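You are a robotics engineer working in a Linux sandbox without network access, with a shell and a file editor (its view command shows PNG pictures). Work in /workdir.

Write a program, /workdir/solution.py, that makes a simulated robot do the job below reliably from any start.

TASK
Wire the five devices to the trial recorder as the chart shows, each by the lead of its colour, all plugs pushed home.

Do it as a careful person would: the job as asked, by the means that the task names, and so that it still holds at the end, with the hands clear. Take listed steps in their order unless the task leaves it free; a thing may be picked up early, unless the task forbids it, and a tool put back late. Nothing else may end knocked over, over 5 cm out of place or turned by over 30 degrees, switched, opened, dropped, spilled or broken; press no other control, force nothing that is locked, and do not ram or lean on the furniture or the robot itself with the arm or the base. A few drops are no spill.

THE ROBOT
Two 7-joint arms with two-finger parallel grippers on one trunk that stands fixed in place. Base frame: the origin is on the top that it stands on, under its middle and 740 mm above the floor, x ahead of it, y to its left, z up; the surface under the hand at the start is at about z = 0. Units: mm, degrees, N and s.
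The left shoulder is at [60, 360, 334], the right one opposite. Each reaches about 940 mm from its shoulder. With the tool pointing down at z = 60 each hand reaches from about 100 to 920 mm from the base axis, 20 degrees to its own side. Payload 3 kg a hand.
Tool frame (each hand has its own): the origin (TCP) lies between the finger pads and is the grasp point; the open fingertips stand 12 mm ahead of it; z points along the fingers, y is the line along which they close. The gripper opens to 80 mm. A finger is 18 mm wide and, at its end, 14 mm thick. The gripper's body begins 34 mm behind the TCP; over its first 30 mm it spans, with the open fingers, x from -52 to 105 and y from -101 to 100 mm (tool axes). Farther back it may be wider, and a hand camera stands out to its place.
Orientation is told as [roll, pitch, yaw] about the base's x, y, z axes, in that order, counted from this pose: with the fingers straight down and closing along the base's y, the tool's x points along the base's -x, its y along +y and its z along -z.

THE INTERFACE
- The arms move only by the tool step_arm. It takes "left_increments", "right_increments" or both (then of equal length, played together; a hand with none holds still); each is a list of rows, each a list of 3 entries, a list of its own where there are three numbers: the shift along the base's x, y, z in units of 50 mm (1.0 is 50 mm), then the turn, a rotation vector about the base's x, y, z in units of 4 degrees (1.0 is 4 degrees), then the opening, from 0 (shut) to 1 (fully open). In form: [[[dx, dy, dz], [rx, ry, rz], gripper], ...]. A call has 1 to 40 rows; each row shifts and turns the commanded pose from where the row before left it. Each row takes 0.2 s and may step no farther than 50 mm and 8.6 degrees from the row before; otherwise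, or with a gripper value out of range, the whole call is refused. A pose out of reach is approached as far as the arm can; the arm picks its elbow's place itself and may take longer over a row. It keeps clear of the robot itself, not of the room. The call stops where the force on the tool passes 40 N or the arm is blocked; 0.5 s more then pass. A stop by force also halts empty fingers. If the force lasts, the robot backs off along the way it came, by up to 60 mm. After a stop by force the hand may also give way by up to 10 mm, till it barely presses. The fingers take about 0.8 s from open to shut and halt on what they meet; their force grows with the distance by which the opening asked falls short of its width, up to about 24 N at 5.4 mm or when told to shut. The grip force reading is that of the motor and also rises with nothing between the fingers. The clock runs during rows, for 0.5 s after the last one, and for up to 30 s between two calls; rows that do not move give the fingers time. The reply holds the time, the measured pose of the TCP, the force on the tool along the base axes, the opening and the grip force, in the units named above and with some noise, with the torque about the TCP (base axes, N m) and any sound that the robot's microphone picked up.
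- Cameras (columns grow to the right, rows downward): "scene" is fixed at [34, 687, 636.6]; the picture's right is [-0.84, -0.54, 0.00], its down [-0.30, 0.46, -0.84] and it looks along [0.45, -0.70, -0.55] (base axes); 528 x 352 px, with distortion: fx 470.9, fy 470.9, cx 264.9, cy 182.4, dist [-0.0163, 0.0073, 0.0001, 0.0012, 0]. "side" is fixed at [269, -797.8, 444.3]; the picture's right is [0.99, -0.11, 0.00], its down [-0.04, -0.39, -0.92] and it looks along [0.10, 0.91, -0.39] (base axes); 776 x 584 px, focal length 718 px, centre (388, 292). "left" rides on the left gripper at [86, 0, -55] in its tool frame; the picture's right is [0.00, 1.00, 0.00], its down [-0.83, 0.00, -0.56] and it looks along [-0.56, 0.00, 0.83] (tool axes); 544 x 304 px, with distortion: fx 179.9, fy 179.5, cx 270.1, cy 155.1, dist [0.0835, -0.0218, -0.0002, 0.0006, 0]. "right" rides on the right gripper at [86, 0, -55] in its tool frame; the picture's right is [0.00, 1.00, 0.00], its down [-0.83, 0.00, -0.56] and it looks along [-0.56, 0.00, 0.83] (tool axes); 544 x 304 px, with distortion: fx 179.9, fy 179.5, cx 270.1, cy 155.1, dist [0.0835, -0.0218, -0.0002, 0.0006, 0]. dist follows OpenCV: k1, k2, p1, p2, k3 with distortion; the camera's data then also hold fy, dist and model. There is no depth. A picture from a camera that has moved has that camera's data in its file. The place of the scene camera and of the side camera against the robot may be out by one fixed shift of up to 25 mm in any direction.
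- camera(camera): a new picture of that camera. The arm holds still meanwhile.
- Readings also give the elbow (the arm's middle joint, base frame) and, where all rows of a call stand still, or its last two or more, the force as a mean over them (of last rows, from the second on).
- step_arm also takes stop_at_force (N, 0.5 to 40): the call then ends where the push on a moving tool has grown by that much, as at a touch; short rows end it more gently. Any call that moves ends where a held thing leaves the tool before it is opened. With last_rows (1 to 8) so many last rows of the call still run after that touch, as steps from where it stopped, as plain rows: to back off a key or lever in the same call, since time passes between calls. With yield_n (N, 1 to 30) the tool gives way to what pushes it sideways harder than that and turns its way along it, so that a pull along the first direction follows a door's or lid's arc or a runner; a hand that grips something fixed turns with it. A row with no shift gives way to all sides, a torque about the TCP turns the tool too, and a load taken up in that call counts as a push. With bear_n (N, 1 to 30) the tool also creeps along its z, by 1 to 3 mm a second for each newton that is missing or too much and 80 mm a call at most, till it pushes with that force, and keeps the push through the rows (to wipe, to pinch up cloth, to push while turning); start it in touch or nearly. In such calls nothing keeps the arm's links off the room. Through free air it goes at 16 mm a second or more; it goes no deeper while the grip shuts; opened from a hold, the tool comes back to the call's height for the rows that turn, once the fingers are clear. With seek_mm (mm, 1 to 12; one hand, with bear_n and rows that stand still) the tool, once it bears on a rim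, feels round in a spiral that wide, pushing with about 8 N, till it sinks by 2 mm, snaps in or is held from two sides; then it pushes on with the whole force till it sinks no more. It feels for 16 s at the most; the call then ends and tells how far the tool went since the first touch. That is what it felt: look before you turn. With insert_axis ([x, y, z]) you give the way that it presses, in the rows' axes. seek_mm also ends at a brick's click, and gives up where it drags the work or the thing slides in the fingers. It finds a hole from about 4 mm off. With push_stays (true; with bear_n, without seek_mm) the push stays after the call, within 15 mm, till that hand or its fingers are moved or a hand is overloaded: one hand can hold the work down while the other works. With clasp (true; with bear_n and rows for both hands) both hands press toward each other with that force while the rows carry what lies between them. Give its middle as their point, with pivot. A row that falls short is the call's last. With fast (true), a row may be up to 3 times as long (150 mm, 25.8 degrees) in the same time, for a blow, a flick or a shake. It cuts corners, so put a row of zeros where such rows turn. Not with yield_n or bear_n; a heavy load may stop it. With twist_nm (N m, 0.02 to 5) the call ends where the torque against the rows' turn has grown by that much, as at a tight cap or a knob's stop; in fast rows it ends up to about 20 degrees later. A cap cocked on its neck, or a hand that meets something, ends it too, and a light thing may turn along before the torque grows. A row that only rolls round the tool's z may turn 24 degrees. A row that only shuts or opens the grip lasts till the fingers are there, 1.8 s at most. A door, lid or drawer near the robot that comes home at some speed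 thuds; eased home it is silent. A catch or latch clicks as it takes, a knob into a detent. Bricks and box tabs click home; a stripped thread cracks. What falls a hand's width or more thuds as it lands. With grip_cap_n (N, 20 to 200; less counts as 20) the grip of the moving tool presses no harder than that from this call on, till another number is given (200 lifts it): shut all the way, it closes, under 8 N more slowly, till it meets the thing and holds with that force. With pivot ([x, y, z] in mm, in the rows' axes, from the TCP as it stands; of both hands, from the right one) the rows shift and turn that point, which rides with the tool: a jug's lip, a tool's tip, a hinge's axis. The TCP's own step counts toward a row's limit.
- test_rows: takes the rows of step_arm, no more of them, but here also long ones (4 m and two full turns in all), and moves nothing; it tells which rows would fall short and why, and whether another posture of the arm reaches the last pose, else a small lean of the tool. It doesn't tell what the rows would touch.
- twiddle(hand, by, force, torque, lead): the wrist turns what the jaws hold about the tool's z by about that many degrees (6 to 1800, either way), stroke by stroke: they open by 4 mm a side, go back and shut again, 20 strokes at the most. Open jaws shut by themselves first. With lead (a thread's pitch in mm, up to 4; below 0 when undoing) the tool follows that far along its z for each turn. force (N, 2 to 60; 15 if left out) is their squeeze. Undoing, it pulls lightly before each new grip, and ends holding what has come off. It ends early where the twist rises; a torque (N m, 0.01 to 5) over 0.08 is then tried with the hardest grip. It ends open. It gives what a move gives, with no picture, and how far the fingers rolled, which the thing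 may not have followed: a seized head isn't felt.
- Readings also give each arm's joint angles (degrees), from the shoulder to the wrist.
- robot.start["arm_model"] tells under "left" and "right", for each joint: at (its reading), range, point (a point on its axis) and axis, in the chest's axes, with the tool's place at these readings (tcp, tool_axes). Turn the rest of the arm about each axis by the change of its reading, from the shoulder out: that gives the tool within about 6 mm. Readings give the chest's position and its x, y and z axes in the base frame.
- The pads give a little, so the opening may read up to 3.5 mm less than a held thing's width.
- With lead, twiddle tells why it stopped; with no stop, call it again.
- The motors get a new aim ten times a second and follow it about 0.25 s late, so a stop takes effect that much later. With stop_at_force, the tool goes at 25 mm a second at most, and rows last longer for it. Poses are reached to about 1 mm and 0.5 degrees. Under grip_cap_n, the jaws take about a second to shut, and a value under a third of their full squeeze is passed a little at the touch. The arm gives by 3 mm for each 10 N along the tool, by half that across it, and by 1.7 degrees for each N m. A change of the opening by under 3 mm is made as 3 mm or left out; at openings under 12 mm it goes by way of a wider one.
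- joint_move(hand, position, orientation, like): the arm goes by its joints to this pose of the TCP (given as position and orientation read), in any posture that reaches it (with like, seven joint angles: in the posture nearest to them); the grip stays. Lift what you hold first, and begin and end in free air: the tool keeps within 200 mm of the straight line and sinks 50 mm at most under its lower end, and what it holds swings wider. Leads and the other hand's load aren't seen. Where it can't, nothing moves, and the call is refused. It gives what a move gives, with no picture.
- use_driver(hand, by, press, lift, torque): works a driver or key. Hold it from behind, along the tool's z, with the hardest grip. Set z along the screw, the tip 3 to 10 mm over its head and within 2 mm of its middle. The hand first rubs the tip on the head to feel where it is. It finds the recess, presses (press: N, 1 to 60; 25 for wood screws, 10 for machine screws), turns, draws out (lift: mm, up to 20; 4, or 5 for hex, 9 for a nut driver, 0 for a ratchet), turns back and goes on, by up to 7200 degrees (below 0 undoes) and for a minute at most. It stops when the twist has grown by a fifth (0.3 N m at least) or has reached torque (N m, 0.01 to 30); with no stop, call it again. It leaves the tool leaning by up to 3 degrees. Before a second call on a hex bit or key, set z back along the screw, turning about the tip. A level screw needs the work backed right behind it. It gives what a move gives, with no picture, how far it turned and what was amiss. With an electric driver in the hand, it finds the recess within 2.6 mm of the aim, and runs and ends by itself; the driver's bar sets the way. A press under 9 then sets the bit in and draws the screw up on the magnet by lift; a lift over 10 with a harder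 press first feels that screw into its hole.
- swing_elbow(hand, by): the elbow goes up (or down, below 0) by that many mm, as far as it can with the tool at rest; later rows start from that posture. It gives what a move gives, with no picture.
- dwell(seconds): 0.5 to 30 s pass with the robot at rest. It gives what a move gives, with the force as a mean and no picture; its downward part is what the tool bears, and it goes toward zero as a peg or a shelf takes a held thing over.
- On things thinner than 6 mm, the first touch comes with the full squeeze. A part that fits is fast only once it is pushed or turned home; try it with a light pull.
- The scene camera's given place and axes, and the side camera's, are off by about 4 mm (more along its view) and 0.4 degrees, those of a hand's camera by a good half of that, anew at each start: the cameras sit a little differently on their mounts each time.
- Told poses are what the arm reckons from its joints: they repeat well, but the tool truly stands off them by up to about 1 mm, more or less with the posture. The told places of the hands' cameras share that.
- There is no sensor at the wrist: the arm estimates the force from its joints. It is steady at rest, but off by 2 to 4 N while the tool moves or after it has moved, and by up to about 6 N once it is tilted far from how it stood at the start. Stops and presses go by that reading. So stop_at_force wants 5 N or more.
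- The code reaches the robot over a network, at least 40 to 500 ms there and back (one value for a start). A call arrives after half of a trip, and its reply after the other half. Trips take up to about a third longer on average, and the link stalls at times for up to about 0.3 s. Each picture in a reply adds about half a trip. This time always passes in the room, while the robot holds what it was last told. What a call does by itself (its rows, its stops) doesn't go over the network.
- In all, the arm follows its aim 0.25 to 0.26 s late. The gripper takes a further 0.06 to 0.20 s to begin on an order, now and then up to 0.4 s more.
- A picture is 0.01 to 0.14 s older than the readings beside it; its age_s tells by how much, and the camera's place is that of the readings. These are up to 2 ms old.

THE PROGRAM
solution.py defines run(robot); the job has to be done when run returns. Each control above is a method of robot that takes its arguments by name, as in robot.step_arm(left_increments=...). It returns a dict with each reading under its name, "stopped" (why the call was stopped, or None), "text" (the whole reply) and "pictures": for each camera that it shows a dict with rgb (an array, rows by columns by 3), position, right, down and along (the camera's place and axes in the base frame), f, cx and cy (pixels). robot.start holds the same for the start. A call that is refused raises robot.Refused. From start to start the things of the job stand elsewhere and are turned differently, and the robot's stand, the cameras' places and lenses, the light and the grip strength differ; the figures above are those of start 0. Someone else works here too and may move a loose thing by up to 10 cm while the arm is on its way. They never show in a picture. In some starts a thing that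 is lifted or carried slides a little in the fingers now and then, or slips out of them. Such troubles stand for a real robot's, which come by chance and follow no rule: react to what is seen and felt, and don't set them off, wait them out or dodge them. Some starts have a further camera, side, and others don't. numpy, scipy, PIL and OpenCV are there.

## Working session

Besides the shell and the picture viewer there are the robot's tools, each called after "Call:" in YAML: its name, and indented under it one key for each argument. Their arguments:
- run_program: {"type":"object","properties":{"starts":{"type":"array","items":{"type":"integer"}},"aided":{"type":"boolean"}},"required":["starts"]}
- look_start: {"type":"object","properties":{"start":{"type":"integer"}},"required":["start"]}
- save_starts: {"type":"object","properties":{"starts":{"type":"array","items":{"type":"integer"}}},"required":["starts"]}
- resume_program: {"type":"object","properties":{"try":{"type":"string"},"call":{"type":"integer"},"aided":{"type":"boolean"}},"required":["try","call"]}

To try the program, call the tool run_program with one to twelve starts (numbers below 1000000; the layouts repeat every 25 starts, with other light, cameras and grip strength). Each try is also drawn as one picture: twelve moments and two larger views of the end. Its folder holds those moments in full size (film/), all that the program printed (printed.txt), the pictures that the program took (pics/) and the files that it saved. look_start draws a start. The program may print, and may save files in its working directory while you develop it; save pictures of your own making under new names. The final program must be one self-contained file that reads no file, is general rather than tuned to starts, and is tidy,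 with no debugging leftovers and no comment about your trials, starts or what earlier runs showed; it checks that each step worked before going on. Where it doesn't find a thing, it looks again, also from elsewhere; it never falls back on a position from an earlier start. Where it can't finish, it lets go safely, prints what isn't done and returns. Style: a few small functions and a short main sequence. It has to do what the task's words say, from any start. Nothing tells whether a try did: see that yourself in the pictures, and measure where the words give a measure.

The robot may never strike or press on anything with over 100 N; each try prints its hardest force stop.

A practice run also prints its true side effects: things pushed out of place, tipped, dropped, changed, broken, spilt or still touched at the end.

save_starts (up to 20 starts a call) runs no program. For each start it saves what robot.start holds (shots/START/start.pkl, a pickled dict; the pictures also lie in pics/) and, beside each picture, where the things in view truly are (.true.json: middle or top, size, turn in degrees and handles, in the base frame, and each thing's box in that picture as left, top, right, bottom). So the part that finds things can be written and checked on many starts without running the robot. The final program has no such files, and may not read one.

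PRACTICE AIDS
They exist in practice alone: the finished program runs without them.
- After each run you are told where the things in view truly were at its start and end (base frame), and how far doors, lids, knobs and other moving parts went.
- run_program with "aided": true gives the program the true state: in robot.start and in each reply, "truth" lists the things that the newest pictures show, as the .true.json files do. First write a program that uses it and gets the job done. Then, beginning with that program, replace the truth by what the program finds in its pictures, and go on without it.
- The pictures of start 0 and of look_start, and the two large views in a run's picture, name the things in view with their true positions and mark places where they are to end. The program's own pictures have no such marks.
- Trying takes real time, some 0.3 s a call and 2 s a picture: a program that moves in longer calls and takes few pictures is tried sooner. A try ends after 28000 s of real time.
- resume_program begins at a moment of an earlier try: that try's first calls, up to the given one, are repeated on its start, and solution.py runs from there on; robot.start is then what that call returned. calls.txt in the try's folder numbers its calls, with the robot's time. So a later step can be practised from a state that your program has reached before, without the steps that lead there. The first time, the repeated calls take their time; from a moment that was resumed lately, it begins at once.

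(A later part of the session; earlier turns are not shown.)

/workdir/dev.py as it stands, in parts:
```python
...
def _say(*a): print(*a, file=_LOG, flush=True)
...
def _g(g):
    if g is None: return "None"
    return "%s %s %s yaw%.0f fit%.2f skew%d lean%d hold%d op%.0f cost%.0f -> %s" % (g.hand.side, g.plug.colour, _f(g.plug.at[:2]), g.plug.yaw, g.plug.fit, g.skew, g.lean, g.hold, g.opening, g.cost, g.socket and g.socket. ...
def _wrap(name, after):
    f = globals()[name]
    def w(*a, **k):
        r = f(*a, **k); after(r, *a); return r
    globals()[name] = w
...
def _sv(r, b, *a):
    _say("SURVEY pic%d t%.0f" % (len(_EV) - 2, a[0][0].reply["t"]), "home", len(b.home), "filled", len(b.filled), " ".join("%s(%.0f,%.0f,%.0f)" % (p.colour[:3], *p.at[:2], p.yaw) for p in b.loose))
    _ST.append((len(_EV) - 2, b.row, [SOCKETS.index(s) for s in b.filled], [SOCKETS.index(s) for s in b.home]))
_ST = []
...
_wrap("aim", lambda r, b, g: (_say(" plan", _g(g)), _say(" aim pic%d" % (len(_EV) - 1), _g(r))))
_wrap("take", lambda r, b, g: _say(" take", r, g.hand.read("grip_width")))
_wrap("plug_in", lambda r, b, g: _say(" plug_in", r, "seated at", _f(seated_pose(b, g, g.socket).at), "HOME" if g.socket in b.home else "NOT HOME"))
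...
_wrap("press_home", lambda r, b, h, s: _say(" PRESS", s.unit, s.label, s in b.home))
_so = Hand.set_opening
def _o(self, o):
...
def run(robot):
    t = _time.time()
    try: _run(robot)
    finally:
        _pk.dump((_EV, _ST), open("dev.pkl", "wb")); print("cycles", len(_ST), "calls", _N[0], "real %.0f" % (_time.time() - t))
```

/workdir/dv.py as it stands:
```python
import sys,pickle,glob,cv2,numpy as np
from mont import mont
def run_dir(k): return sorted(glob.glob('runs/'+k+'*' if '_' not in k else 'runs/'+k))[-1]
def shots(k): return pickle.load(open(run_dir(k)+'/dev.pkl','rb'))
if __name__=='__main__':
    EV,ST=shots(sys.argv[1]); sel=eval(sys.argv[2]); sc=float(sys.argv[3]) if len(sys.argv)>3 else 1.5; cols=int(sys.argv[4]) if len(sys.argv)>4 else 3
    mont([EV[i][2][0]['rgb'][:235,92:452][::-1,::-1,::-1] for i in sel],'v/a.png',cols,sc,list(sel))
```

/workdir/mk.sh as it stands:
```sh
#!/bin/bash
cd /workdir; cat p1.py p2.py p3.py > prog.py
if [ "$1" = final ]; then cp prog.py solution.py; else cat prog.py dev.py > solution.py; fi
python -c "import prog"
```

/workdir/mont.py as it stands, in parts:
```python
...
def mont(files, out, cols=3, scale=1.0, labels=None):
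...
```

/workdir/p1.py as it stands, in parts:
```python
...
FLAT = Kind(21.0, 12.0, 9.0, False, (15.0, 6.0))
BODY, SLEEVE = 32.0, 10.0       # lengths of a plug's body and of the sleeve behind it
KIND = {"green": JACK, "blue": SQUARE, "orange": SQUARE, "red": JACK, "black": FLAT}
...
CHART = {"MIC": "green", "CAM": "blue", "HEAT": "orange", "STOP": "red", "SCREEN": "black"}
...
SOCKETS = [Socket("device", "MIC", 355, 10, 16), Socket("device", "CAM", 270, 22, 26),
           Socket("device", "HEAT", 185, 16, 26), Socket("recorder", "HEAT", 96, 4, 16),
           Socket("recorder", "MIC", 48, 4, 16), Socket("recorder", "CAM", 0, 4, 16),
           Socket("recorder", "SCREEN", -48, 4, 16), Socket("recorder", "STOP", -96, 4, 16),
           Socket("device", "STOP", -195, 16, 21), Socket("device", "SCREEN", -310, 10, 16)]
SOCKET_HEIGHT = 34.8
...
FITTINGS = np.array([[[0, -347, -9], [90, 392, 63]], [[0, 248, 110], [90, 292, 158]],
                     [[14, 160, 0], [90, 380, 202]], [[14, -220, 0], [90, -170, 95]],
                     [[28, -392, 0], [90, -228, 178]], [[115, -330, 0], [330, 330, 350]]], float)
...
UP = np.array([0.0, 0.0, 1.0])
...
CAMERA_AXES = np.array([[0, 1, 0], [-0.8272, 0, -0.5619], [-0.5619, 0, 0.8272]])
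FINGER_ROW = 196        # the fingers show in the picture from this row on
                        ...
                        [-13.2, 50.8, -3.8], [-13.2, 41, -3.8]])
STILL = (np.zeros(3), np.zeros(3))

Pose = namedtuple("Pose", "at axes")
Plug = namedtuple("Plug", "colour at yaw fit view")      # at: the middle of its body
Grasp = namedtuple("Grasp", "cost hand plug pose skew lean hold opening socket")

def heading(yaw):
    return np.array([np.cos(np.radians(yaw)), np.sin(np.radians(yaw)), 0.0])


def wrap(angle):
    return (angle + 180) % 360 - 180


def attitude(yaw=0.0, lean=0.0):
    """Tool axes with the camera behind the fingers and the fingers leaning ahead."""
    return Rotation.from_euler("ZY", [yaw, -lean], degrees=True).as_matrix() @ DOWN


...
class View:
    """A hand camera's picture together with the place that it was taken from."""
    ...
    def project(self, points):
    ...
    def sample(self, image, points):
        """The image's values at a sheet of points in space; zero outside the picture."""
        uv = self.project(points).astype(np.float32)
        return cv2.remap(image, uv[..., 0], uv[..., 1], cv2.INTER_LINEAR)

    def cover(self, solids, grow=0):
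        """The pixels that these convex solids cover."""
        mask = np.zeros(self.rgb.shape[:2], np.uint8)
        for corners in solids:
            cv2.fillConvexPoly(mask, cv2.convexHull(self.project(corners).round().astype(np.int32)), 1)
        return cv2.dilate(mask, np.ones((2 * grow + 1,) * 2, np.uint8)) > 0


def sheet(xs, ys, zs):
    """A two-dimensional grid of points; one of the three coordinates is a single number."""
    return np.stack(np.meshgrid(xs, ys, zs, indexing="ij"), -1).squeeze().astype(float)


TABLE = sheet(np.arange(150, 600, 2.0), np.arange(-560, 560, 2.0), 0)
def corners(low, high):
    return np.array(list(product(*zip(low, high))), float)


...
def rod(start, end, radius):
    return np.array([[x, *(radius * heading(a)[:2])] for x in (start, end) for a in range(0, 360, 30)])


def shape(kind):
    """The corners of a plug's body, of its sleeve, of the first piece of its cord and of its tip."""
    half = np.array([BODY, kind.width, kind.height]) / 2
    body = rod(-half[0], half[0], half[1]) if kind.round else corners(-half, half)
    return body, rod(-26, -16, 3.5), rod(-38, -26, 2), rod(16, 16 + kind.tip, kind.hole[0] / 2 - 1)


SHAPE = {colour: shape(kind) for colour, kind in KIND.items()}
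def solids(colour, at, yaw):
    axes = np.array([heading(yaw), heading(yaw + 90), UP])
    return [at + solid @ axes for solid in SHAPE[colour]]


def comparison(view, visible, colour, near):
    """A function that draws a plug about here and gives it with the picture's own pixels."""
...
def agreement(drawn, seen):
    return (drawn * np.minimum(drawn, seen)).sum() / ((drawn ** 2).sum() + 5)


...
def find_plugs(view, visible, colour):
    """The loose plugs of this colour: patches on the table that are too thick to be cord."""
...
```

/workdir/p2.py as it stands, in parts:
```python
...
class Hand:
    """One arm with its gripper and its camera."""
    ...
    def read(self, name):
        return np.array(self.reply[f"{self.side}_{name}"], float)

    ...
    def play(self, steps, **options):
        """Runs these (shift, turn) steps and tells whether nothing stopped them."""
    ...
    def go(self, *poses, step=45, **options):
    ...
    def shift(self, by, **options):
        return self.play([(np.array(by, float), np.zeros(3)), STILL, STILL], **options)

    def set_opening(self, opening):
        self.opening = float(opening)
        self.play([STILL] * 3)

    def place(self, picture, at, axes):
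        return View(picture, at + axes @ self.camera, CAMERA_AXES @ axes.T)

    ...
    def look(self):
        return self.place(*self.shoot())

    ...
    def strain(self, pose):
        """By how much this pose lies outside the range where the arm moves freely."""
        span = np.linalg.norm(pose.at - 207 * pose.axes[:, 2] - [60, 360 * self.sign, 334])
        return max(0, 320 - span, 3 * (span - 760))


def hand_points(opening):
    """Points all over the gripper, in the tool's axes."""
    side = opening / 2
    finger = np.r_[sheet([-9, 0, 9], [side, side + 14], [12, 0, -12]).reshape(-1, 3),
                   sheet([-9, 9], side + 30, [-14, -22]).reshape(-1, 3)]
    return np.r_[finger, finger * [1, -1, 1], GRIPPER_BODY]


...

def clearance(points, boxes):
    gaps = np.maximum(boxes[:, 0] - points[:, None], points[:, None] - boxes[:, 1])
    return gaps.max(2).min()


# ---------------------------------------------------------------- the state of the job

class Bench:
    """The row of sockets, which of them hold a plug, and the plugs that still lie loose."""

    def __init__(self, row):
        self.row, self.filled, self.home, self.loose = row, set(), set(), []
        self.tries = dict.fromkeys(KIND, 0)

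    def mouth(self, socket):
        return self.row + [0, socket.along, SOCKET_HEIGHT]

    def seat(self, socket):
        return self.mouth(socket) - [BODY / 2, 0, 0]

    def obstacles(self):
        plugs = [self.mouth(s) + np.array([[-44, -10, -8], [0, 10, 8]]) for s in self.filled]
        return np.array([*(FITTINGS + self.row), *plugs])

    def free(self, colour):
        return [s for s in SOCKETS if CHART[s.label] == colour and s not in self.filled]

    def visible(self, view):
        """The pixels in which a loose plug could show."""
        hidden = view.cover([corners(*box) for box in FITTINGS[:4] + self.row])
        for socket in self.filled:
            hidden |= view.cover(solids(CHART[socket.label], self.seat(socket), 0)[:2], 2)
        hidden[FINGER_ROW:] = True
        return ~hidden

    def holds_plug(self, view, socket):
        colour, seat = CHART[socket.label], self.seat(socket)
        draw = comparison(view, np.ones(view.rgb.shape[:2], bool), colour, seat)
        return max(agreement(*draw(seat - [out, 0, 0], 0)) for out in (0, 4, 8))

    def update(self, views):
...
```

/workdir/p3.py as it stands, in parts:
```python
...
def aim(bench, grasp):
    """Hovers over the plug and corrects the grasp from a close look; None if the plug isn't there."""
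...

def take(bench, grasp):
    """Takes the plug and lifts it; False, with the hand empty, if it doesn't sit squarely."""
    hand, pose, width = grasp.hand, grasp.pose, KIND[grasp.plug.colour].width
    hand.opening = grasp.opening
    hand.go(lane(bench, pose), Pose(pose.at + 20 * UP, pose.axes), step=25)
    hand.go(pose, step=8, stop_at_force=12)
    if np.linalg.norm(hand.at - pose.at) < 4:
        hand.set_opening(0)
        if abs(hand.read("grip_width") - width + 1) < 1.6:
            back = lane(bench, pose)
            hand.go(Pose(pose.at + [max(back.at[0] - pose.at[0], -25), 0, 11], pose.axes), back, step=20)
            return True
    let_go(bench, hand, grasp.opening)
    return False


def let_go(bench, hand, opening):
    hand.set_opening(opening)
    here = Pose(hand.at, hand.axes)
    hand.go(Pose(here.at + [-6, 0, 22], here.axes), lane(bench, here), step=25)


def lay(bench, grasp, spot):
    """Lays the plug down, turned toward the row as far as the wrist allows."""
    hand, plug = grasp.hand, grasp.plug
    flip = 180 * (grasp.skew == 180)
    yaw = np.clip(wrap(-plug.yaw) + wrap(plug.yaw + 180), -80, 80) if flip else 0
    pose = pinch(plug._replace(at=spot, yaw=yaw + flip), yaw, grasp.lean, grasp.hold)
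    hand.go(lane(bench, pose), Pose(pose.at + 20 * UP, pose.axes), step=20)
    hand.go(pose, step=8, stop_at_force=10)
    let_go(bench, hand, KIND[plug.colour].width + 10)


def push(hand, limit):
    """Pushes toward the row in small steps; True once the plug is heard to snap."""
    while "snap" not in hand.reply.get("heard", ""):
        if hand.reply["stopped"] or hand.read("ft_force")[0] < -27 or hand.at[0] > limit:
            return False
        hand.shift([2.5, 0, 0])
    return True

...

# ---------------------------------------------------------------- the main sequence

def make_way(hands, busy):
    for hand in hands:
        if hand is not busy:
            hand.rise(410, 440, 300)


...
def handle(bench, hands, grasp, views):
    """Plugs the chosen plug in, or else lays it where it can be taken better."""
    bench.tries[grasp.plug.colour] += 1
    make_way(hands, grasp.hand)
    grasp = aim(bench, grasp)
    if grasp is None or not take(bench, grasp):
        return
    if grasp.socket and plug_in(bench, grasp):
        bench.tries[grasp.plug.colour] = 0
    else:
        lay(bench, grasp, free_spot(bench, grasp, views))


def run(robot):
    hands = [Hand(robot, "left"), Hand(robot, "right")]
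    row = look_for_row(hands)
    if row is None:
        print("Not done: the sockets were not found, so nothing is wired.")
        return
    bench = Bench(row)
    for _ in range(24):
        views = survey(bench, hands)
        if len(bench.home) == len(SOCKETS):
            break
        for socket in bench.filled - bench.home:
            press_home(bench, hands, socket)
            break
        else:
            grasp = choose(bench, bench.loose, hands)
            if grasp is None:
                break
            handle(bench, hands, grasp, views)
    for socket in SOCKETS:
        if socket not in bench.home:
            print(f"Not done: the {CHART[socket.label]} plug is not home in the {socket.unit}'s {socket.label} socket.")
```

View /workdir/v/a.png

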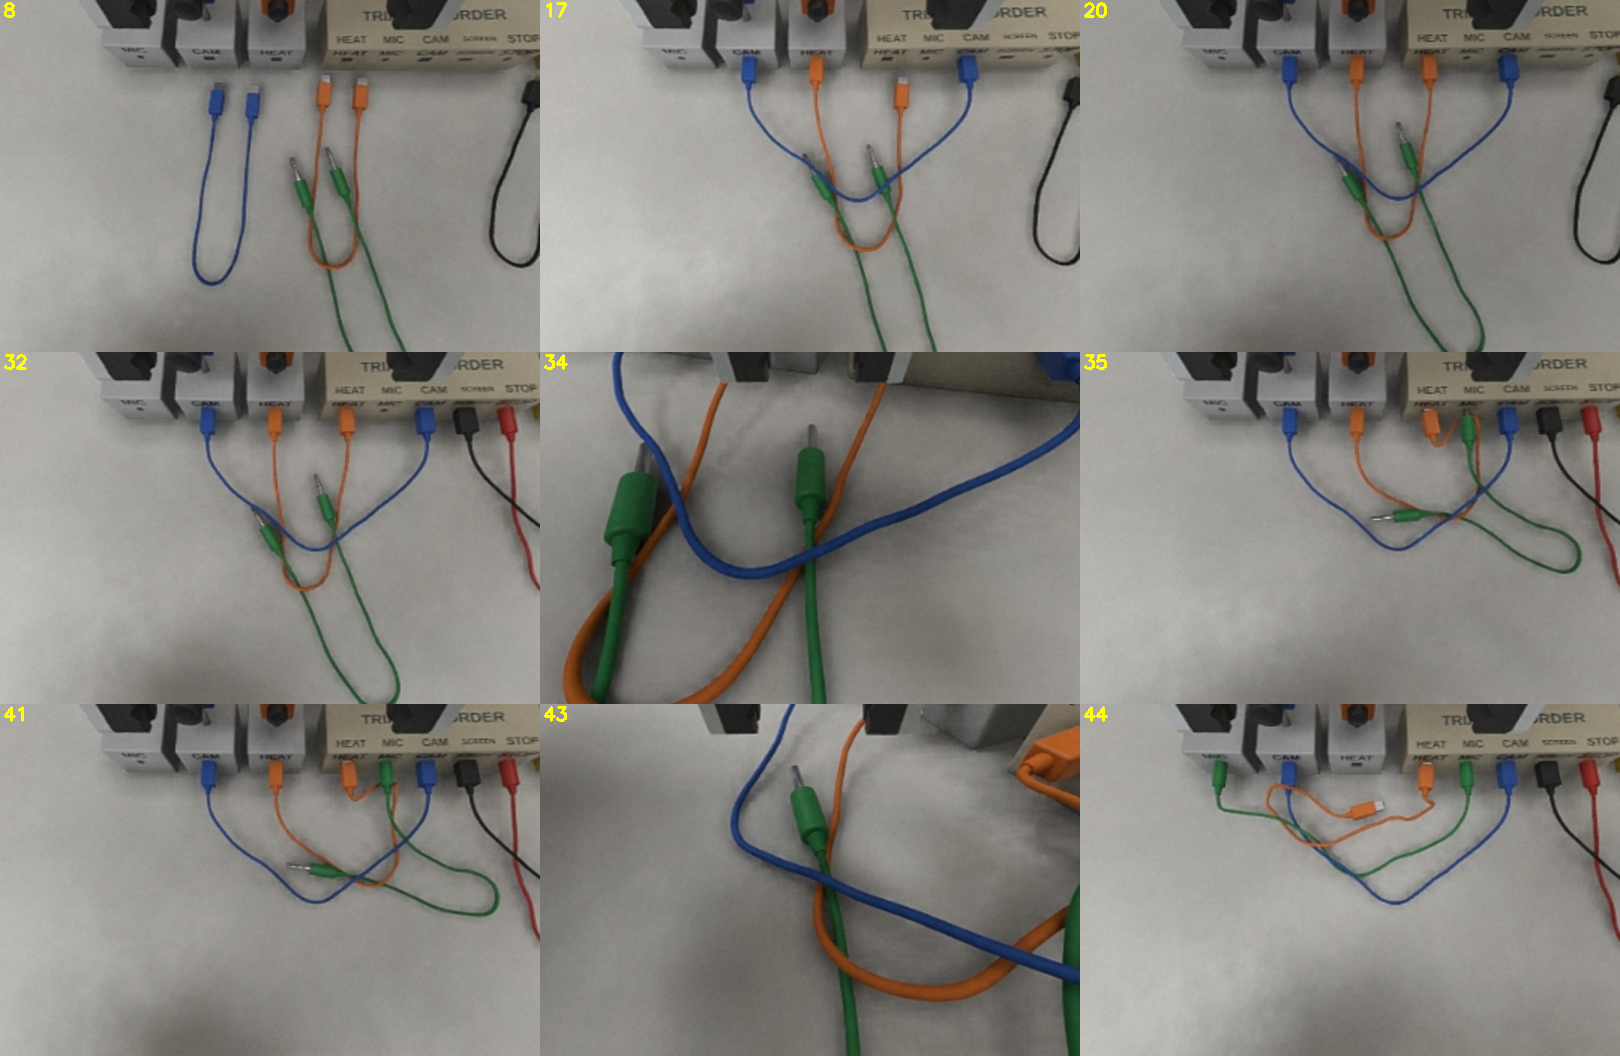

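```bash
cd /workdir; python - <<'E'
s=open('p2.py').read()
i=s.index('def clearance')
s=s[:i]+'''def clearance(points, boxes):
    """The least distance of these points from boxes given by middle, axes and half size."""
    middles, axes, halves = boxes
    inside = np.einsum("bij,pbj->pbi", axes, points[:, None] - middles)
    return (abs(inside) - halves).max(2).min()


# ---------------------------------------------------------------- the state of the job

class Bench:
    """The row of sockets, which of them hold a plug, and the plugs that still lie loose."""

    def __init__(self, row):
        self.row, self.filled, self.loose = row, set(), []
        self.home = {}      # for each plug that snapped in: how far out it looked just after
        self.tried = []     # the grasps that have not led to a plug in a socket

    def mouth(self, socket):
        return self.row + [0, socket.along, SOCKET_HEIGHT]

    def seat(self, socket):
        return self.mouth(socket) - [BODY / 2, 0, 0]

    def free(self, colour):
        return [s for s in SOCKETS if CHART[s.label] == colour and s not in self.filled]

    def others(self, plug):
        return [other for other in self.loose if other.colour != plug.colour or np.linalg.norm(other.at - plug.at) > 12]

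    def obstacles(self, plug):
        boxes = [(box.mean(0) + self.row, np.eye(3), np.ptp(box, axis=0) / 2) for box in FITTINGS]
        boxes += [(self.mouth(s) - [22, 0, 0], np.eye(3), [22, 10, 8]) for s in self.filled]
        boxes += [(other.at, turned(other.yaw), np.array([BODY, *KIND[other.colour][:2]]) / 2) for other in self.others(plug)]
        return [np.array(part) for part in zip(*boxes)]

    def visible(self, view):
        """The pixels in which a loose plug could show."""
        hidden = view.cover([corners(*box) for box in FITTINGS[:4] + self.row])
        for socket in self.filled:
            hidden |= view.cover(solids(CHART[socket.label], self.seat(socket), 0)[:2], 2)
        hidden[FINGER_ROW:] = True
        return ~hidden

    def standing_out(self, view, socket):
        """How far the socket's plug stands out of it, or None if no plug shows there."""
        seat, outs = self.seat(socket), np.arange(-6, 22, 0.5)
        draw = comparison(view, np.ones(view.rgb.shape[:2], bool), CHART[socket.label], seat)
        fits = [agreement(*draw(seat - [out, 0, 0], 0)) for out in outs]
        return outs[np.argmax(fits)] if max(fits) > 0.68 else None

    def update(self, views):
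        for socket in list(self.filled):
            view = min(views, key=lambda v: np.linalg.norm(v.at - self.seat(socket)))
            out = self.standing_out(view, socket)
            if out is None:
                self.filled.remove(socket)
            if socket in self.home and self.home[socket] is None:
                self.home[socket] = out
            if socket in self.home and (out is None or out > self.home[socket] + 2):
                del self.home[socket]
        self.loose = []
        for colour in KIND:
            seen = [plug for view in views if self.free(colour) for plug in find_plugs(view, self.visible(view), colour)]
            seen.sort(key=lambda plug: np.linalg.norm(plug.view.at - plug.at) / 1500 - plug.fit)
            apart = [a for i, a in enumerate(seen) if all(np.linalg.norm(a.at - b.at) > 17 for b in seen[:i])]
            self.loose += apart[:len(self.free(colour))]


# ---------------------------------------------------------------- choosing what to do

def under(bench, place, socket):
    """Whether a plug that lies here is out of reach once this socket holds a plug."""
    return place[0] > bench.row[0] - 80 and abs(place[1] - bench.mouth(socket)[1]) < 38


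def clutter(bench, plug):
    """How much each pixel of the plug's picture shows something else that lies on the table."""
    view = plug.view
    own = solids(*plug[:3]) + [at + rod(-8, 8, 2) @ turned(yaw) for at, yaw in trace_cord(plug)]
    itself = view.cover(own, int(500 / np.linalg.norm(view.at - plug.at)) + 1)
    masks = [mask * ~itself if colour in (plug.colour, "black") else mask for colour, mask in view.masks.items()]
    others = view.cover([solid for other in bench.others(plug) for solid in solids(*other[:3])])
    return np.maximum(np.max(masks, 0) * bench.visible(view), others * ~itself).astype(np.float32)


def pinch(between, yaw, lean):
    """The pose whose fingers close on this point with their tips just off the table."""
    height = 12 * np.cos(np.radians(lean)) + 9 * np.sin(np.radians(lean)) + min(1.5, between[2] / 4)
    axes = attitude(yaw, lean)
    return Pose(between + axes[:, 2] * (height - between[2]) / axes[2, 2], axes)


def lane(bench, pose, height=75):
    """The pose raised and drawn back to where the hand can move along the row and turn."""
    x = bench.row[0] - 66 - min(70, abs(np.degrees(np.arctan2(-pose.axes[0, 1], pose.axes[1, 1]))))
    return Pose(np.array([min(pose.at[0], x), pose.at[1], height]), pose.axes)


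def handles(plug):
    """Where a plug can be held: the point, the heading and width there, the distance from the
    body's front, and the hand's turns against that heading and its leans that will do."""
    for hold in (16, 21, 26):
        skews = (0, -12, 12) if hold > 16 else (0, -12, 12, -28, 28, 180)
        yield plug.at - (hold - BODY / 2) * heading(plug.yaw), plug.yaw, KIND[plug.colour].width, hold, skews, (10, 16, 22, 27)
    for count, (at, yaw) in enumerate(trace_cord(plug)):
        yield at, yaw, CORD, 54 + 10 * count, (0, -25, 25, 180), (4,)


def grasps(bench, plug, hands):
    """All ways to take this plug that keep the hand clear of everything rigid, each with a cost."""
    boxes, crowded = bench.obstacles(plug), clutter(bench, plug)
    for between, along, width, hold, skews, leans in handles(plug):
        for skew, lean, spare in product(skews, leans, (7, 14)):
            yaw, slant = wrap(along + skew), abs(np.sin(np.radians(skew)))
            pose, opening = pinch(between, yaw, lean), max(13, width + spare + 34 * slant)
            points = hand_points(opening) @ pose.axes.T + pose.at
            above = points + 20 * UP
            if abs(yaw) > 100:
                continue
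            room = clearance(np.r_[points, above, above + (lane(bench, pose).at - pose.at - 20 * UP) / 2], boxes)
            if room < 2:
                continue
            across = np.linspace(width / 2, opening / 2 + 14, 12)
            swept = sheet(np.linspace(-11, 11, 9), np.r_[across, -across], 10) @ pose.axes.T + pose.at
            swept[..., 2] = 3
            crowd = plug.view.sample(crowded, swept).mean()
            cost = 700 * np.tanh(crowd / 0.12) + 250 * slant + 12 * max(0, 7 - room) + 2 * lean + 2 * hold - 3 * spare
            cost += max(0, abs(yaw) - 45) + 200 * (skew == 180)
            cost += sum(60 * (old.plug.colour == plug.colour) + 250 * (np.linalg.norm(old.pose.at - pose.at) < 6) for old in bench.tried)
            for hand in hands:
                yield Grasp(cost + hand.strain(pose), hand, plug, pose, skew, lean, hold, width, opening, crowd, None)


def seated_pose(bench, grasp, socket):
    """Where the hand stands when the plug that it took is home in this socket."""
    rise = grasp.pose.at[2] - grasp.plug.at[2]
    back = grasp.hold + rise * np.tan(np.radians(grasp.lean))
    return Pose(bench.mouth(socket) + [-back, 0, rise], attitude(0, grasp.lean))


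def socket_cost(bench, plug, socket):
    """The cost of burying other plugs under this one or its cord, and of dragging the other end along."""
    way = bench.seat(socket) - plug.at
    ends = [bench.mouth(s) - [60, 0, 0] for s in SOCKETS if s.label == socket.label]
    bend = np.mean(ends, 0) - [np.sqrt(190 ** 2 - (np.ptp(ends, axis=0)[1] / 2) ** 2) - 20, 0, 0]
    cord = np.linspace(bench.mouth(socket) - [60, 0, 0], bend, 12)
    cost = 0
    for other in bench.others(plug):
        cost += 900 * under(bench, other.at, socket)
        if other.colour == plug.colour:
            dragged = other.at + 0.7 * way
            cost += 0.5 * np.linalg.norm(way) + 250 * any(under(bench, dragged, s) for s in bench.filled | {socket})
        else:
            cost += 100 * (np.linalg.norm((cord - other.at)[:, :2], axis=1).min() < 45)
    return cost


def choices(bench, plug, hands):
    """The grasps with a socket to go to, and those with none that only lay the plug elsewhere."""
    ways = list(grasps(bench, plug, hands))
    clean = [way for way in ways if way.skew != 180 and way.width != CORD and way.crowd < 0.04]
    direct = []
    for socket in bench.free(plug.colour):
        cost = socket_cost(bench, plug, socket)
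        direct += [way._replace(cost=way.cost + cost + way.hand.strain(seated_pose(bench, way, socket)), socket=socket)
                   for way in clean if way.lean >= socket.lean and way.hold >= socket.hold]
    useless = bool(direct) and plug.at[0] < bench.row[0] - 80
    return direct + [way._replace(cost=way.cost + 500 + 500 * useless) for way in ways]


def choose(bench, plugs, hands):
    return min((way for plug in plugs for way in choices(bench, plug, hands)), default=None, key=lambda way: way.cost)


def free_spot(bench, plug, views):
    """A bare place near the plug, well away from the row, to lay it on."""
    view = min(views, key=lambda v: abs(v.at[1] - plug.at[1]))
    crowded = view.sample(clutter(bench, plug._replace(view=view)), TABLE + 3 * UP)
    sockets = np.mean([bench.mouth(s) for s in bench.free(plug.colour)], 0)
    cost = 5000 * cv2.GaussianBlur(crowded, (0, 0), 9) + np.linalg.norm(TABLE - plug.at, axis=2)
    cost += 8 * np.maximum(0, TABLE[..., 0] - bench.row[0] + 115) + 0.5 * np.linalg.norm(TABLE - sockets, axis=2)
    return TABLE[np.unravel_index(cost.argmin(), cost.shape)]
'''
s=s.replace('''        return max(0, 320 - span, 3 * (span - 760))''','''        return max(0, 320 - span, 3 * (span - 760)) + 0.05 * abs(pose.at[1] - 360 * self.sign)''')
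s=s.replace('"""By how much this pose lies outside the range where the arm moves freely."""','"""A cost for poses too near the shoulder, too far from it or far to its side."""')
open('p2.py','w').write(s)

s=open('p1.py').read()
s=s.replace('''BODY, SLEEVE = 32.0, 10.0       # lengths of a plug's body and of the sleeve behind it''','''BODY, CORD = 32.0, 4.0      # the length of a plug's body, the thickness of a cord''')
s=s.replace('hold opening socket")','hold width opening crowd socket")')
s=s.replace('''def wrap(''','''def turned(yaw):
    return np.array([heading(yaw), heading(yaw + 90), UP])


def wrap(''')
s=s.replace('''    axes = np.array([heading(yaw), heading(yaw + 90), UP])
    return [at + solid @ axes for solid in SHAPE[colour]]''','''    return [at + solid @ turned(yaw) for solid in SHAPE[colour]]''')
s+='''

def trace_cord(plug):
    """Points 10 mm apart along the cord behind a plug, each with the heading toward the plug."""
    mask, turns = plug.view.masks[plug.colour], np.arange(-36, 37, 3)
    at, yaw, points = plug.at - 28 * heading(plug.yaw), plug.yaw, []
    for height in (4, 3, 2, 2, 2, 2, 2, 2):
        at = np.r_[at[:2], height]
        ahead = at - np.array([heading(yaw + turn) for turn in turns])[:, None] * np.arange(4, 19, 2)[:, None]
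        seen = plug.view.sample(cv2.GaussianBlur(mask, (0, 0), 1), ahead).mean(1)
        if seen.max() < 0.06:
            break
        yaw += turns[(seen * (1 - (turns / 80) ** 2)).argmax()]
        at = at - 10 * heading(yaw)
        points.append((at, yaw))
    return points
'''
open('p1.py','w').write(s)

s=open('p3.py').read()
i=s.index('def take'); j=s.index('# ---------------------------------------------------------------- the main')
s=s[:i]+'''def take(bench, grasp):
    """Takes the plug and lifts it. Gives the grasp as it came out, or None with the hand empty."""
    hand, pose = grasp.hand, grasp.pose
    hand.opening = grasp.opening
    hand.go(lane(bench, pose), Pose(pose.at + 20 * UP, pose.axes), step=25)
    hand.go(pose, step=8, stop_at_force=12)
    if np.linalg.norm(hand.at - pose.at) < 4:
        hand.set_opening(0)
        excess = hand.read("grip_width") - grasp.width
        if hand.read("grip_width") > 1.2 and -3 < excess < 5:
            grasp = grasp._replace(pose=Pose(hand.at, pose.axes), socket=grasp.socket if excess < 0.2 else None)
            back = lane(bench, pose, 75 if grasp.socket else 45)
            if hand.go(Pose(pose.at + [max(back.at[0] - pose.at[0], -25), 0, 11], pose.axes), back, step=20, **GENTLY):
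                return grasp
            hand.go(pose, step=10, **GENTLY)
    let_go(bench, hand, grasp.opening)
    return None


def let_go(bench, hand, opening):
    hand.set_opening(opening)
    here = Pose(hand.at, hand.axes)
    hand.go(Pose(here.at + [-6, 0, 22], here.axes), lane(bench, here), step=25)


def lay(bench, grasp, spot):
    """Lays the plug down on this spot, turned toward the row as far as the wrist allows."""
    hand, flip = grasp.hand, 180 * (grasp.skew == 180)
    yaw = -80 * np.sign(grasp.plug.yaw) if flip else 0
    between = spot - (grasp.hold - BODY / 2) * heading(yaw + flip) + min(grasp.width / 2, grasp.plug.at[2]) * UP
    pose = pinch(between, yaw, grasp.lean)
    if not hand.go(lane(bench, pose, max(hand.at[2], 45)), step=20, **GENTLY):
        pose = Pose(np.r_[(0.8 * hand.at + 0.2 * grasp.pose.at)[:2], pose.at[2]], hand.axes)
    hand.go(pose, step=10, **GENTLY)
    let_go(bench, hand, grasp.width + 10)


def push(hand, limit):
    """Pushes toward the row in small steps, giving way sideways; True once the plug snaps."""
    while "snap" not in hand.reply.get("heard", ""):
        force = hand.read("ft_force")
        if force[0] < -28 or hand.at[0] > limit or not hand.shift([2.5, *(0.2 * force[1:])]):
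            return False
    return True


def plug_in(bench, grasp):
    """Carries the plug to its socket, feels it in and pushes; False if it is still in the hand."""
    hand, socket, kind = grasp.hand, grasp.socket, KIND[grasp.plug.colour]
    seated = seated_pose(bench, grasp, socket)
    ready = Pose(seated.at - [kind.tip + 6, 0, 0], seated.axes)
    if not hand.go(lane(bench, ready), step=20, **GENTLY) or hand.read("grip_width") < kind.width - 4:
        return False
    hand.go(lane(bench, ready, ready.at[2]), ready, step=20)
    hand.go(ready)
    in_hand_picture(bench, grasp)
    hand.play([STILL] * 2, bear_n=14, seek_mm=5, insert_axis=[1, 0, 0])
    engaged = hand.at[0] > seated.at[0] - kind.tip + 2.5 and np.linalg.norm((hand.at - seated.at)[1:]) < 4.5
    snapped = push(hand, seated.at[0] + 7) if engaged else "snap" in hand.reply.get("heard", "")
    hand.shift([0.3 * min(hand.read("ft_force")[0], 0), 0, 0])
    if not (engaged or snapped):
        hand.go(Pose(ready.at - [4, 0, 0], ready.axes), lane(bench, ready), step=15)
        return False
    bench.filled.add(socket)
    if snapped:
        bench.home[socket] = None
    let_go(bench, hand, kind.width + 12)
    return True


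def in_hand_picture(bench, grasp):
    return grasp.hand.look()


def press_home(bench, hands, socket):
    """Pushes a plug that sits in its socket from behind, the fingers on either side of its sleeve."""
    axes = attitude(0, 22)
    stop = Pose(bench.mouth(socket) + [-44, 0, 6], axes)
    hand = min(hands, key=lambda h: h.strain(stop))
    behind = Pose(stop.at - [KIND[CHART[socket.label]].tip / 2 + 6, 0, 0], axes)
    make_way(hands, hand)
    hand.opening = 24
    hand.go(lane(bench, behind, 150), lane(bench, behind), behind, step=25)
    hand.set_opening(10)
    hand.go(stop, step=5, stop_at_force=6)
    if push(hand, stop.at[0] + 4) or abs(hand.at[0] - stop.at[0]) < 2:
        bench.home[socket] = None
    hand.go(behind, step=10)
    let_go(bench, hand, 24)


'''+s[j:]
s=s.replace('''    bench.tries[grasp.plug.colour] += 1
    make_way(hands, grasp.hand)
    grasp = aim(bench, grasp)
    if grasp is None or not take(bench, grasp):
        return
    if grasp.socket and plug_in(bench, grasp):
        bench.tries[grasp.plug.colour] = 0
    else:
        lay(bench, grasp, free_spot(bench, grasp, views))
''','''    make_way(hands, grasp.hand)
    aimed = aim(bench, grasp)
    bench.tried.append(aimed or grasp)
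    held = aimed and take(bench, aimed)
    if held and held.socket and plug_in(bench, held):
        bench.tried = [old for old in bench.tried if old.plug.colour != held.plug.colour]
    elif held:
        lay(bench, held, free_spot(bench, held.plug, views))
''').replace('bench.filled - bench.home:','bench.filled - set(bench.home):')
open('p3.py','w').write(s)
s=open('p1.py').read()
s=s.replace('STILL = (np.zeros(3), np.zeros(3))\n','STILL = (np.zeros(3), np.zeros(3))\nGENTLY = {"stop_at_force": 10}\n')
open('p1.py','w').write(s)
s=open('dev.py').read()
s=s.replace('op%.0f cost%.0f','op%.0f crowd%.2f cost%.0f').replace('g.opening, g.cost','g.opening, g.crowd, g.cost')
s=s.replace('_say(" take", r, g.hand','_say(" take", r and (r.socket is not None), g.hand')
s=s.replace('_so = Hand','''_wrap("in_hand_picture", lambda r, b, g: (_say(" inhand pic%d" % (len(_EV) - 1)), _IH.append(dict(pic=len(_EV) - 1, colour=g.plug.colour, lean=g.lean, hold=g.hold, seated=tuple(seated_pose(b, g, g.socket)), mouth=b.mouth(g.socket)))))
_wrap("push", lambda r, h, l: _IH and _IH[-1].setdefault("end", (r, h.at)))
_IH = []
_st = Bench.standing_out
def _sto(self, v, s):
    r = _st(self, v, s); _OUT.append("%s%s:%s" % (s.unit[0], s.label[:3], r)); return r
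Bench.standing_out = _sto
_OUT = []
_so = Hand''')
s=s.replace('''    _ST.append(''','''    _say("  out", *sorted(_OUT)); _OUT.clear()
    _ST.append(''').replace('(_EV, _ST), open','(_EV, _ST, _IH), open')
open('dev.py','w').write(s)
E
sed -i 's/EV,ST=shots(sys.argv\[1\])/EV,ST=shots(sys.argv[1])[:2]/' dv.py
./mk.sh; cat > rp.py <<'E'
# replay a survey offline:  python rp.py 012_start0 pic
from prog import *
import prog,sys,time
from dv import shots
from mont import mont
class R: start={}
hands=[Hand(R,'left'),Hand(R,'right')]
def view(e): 
    pic,at,axes=e[2]; return View(pic,at+axes@e[3],CAMERA_AXES@axes.T)
def state(run,k):
    EV,ST=shots(run)[:2]; st=[s for s in ST if s[0]<=k][-1]
    b=Bench(st[1]); b.filled={SOCKETS[i] for i in st[2]}; b.home={SOCKETS[i]:None for i in st[3]}
    V=[view(e) for e in EV[st[0]:st[0]+2]]; b.update(V); return b,V,EV
def g_(g): return g and "%s %s (%.0f,%.0f) yaw%.0f skew%d lean%d hold%d op%.0f crowd%.2f cost%.0f -> %s" % (g.hand.side, g.plug.colour, *g.plug.at[:2], g.plug.yaw, g.skew, g.lean, g.hold, g.opening, g.crowd, g.cost, g.socket and g.socket.unit[:3] + g.socket.label)
def draw(v,b,gs,plugs,spots=(),S=3):
    im=cv2.resize(v.rgb[:,:,::-1],None,fx=S,fy=S,interpolation=cv2.INTER_CUBIC)
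    P=lambda p:((v.project(p)+.5)*S).astype(np.int32)
    for p in plugs:
        for s in solids(*p[:3])[:2]: cv2.polylines(im,[cv2.convexHull(P(s))],True,(0,255,255),1)
        for at,y in trace_cord(p): cv2.circle(im,tuple(map(int,P(at))),2,(255,255,255),-1)
    for g in gs:
        if g:
            for sg in (1,-1):
                q=np.array([[-9,g.opening/2*sg,12],[9,g.opening/2*sg,12],[9,(g.opening/2+14)*sg,12],[-9,(g.opening/2+14)*sg,12]])@g.pose.axes.T+g.pose.at
                cv2.polylines(im,[P(q)],True,(255,0,255),2)
    for s in spots: cv2.drawMarker(im,tuple(map(int,P(s))),(0,0,0),0,14,2)
    return im[:235*S,92*S:452*S][::-1,::-1]
if __name__=='__main__':
    ims=[]
    for a in sys.argv[1:]:
        run,k=a.split(':'); k=int(k); b,V,EV=state(run,k); t=time.time()
        gs=[choose(b,[p],hands) for p in b.loose]
        print(a,'%.1fs'%(time.time()-t),'home',{s.unit[0]+s.label:o for s,o in b.home.items()})
        for g in gs: print('   ',g_(g))
        v=view(EV[k]); ims.append(draw(v,b,gs,b.loose,[free_spot(b,g.plug,V) for g in gs if g and not g.socket]))
    mont(ims,'v/a.png',2,0.75)
E
python rp.py 012_start0:8 012_start0:32 012_start0:41 012_start0:44 012_start8:39 012_start8:38
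```

```text
012_start0:8 1.5s home {}
    left green (357,104) yaw19 skew0 lean4 hold114 op18 crowd0.00 cost719 -> None
    left green (343,149) yaw19 skew-12 lean10 hold26 op36 crowd0.03 cost384 -> devMIC
    left blue (454,214) yaw-4 skew0 lean10 hold16 op31 crowd0.00 cost345 -> recCAM
    left blue (459,262) yaw-3 skew0 lean22 hold26 op31 crowd0.00 cost286 -> devCAM
    left orange (470,119) yaw-7 skew0 lean16 hold26 op31 crowd0.00 cost554 -> None
    left orange (466,71) yaw-8 skew0 lean16 hold21 op31 crowd0.00 cost546 -> None
    right red (373,-290) yaw-35 skew0 lean10 hold16 op29 crowd0.00 cost393 -> recSTOP
    right red (400,-250) yaw-35 skew0 lean10 hold16 op29 crowd0.00 cost120 -> recSTOP
    right black (452,-190) yaw-27 skew0 lean16 hold26 op28 crowd0.00 cost340 -> devSCREEN
    right black (472,-149) yaw-28 skew12 lean16 hold26 op35 crowd0.01 cost302 -> recSCREEN
012_start0:32 0.3s home {'rHEAT': np.float64(-1.0), 'rSTOP': np.float64(-1.5), 'rSCREEN': np.float64(-2.0), 'dHEAT': np.float64(0.0), 'dSTOP': np.float64(-3.5), 'dSCREEN': np.float64(-1.5), 'rCAM': np.float64(1.0), 'dCAM': np.float64(-1.0)}
    left green (350,189) yaw32 skew0 lean4 hold54 op18 crowd0.05 cost869 -> None
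    left green (388,119) yaw15 skew0 lean4 hold104 op18 crowd0.00 cost688 -> None
012_start0:41 0.1s home {'rHEAT': np.float64(3.0), 'rMIC': np.float64(0.5), 'rSTOP': np.float64(-1.0), 'rSCREEN': np.float64(-2.0), 'dHEAT': np.float64(0.5), 'dSTOP': np.float64(-3.0), 'dSCREEN': np.float64(-2.5), 'rCAM': np.float64(1.5), 'dCAM': np.float64(0.0)}
    left green (374,124) yaw80 skew-12 lean10 hold26 op29 crowd0.04 cost361 -> devMIC
012_start0:44 0.1s home {'rHEAT': np.float64(2.0), 'rMIC': np.float64(0.0), 'dMIC': np.float64(-1.5), 'rSTOP': np.float64(-1.5), 'rSCREEN': np.float64(-2.0), 'dSTOP': np.float64(-4.0), 'dSCREEN': np.float64(-2.0), 'rCAM': np.float64(0.5), 'dCAM': np.float64(-3.0)}
    None
012_start8:39 0.4s home {'dHEAT': np.float64(-0.5), 'rHEAT': np.float64(-2.5), 'dSTOP': np.float64(-2.5), 'rMIC': np.float64(-0.5), 'rSCREEN': np.float64(-0.5), 'dCAM': np.float64(-1.0), 'rCAM': np.float64(0.0)}
    None
    right red (389,-148) yaw-1 skew0 lean4 hold54 op18 crowd0.00 cost585 -> None
    right black (399,-130) yaw-28 skew0 lean4 hold54 op18 crowd0.00 cost586 -> None
012_start8:38 0.4s home {'dHEAT': np.float64(-0.5), 'rHEAT': np.float64(-2.5), 'dSTOP': np.float64(-2.5), 'rMIC': np.float64(-0.5), 'rSCREEN': np.float64(-0.5), 'dCAM': np.float64(-1.0), 'rCAM': np.float64(0.0)}
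    None
    right red (389,-148) yaw-1 skew0 lean4 hold54 op18 crowd0.00 cost585 -> None
    right black (399,-130) yaw-28 skew0 lean4 hold54 op18 crowd0.00 cost586 -> None
```

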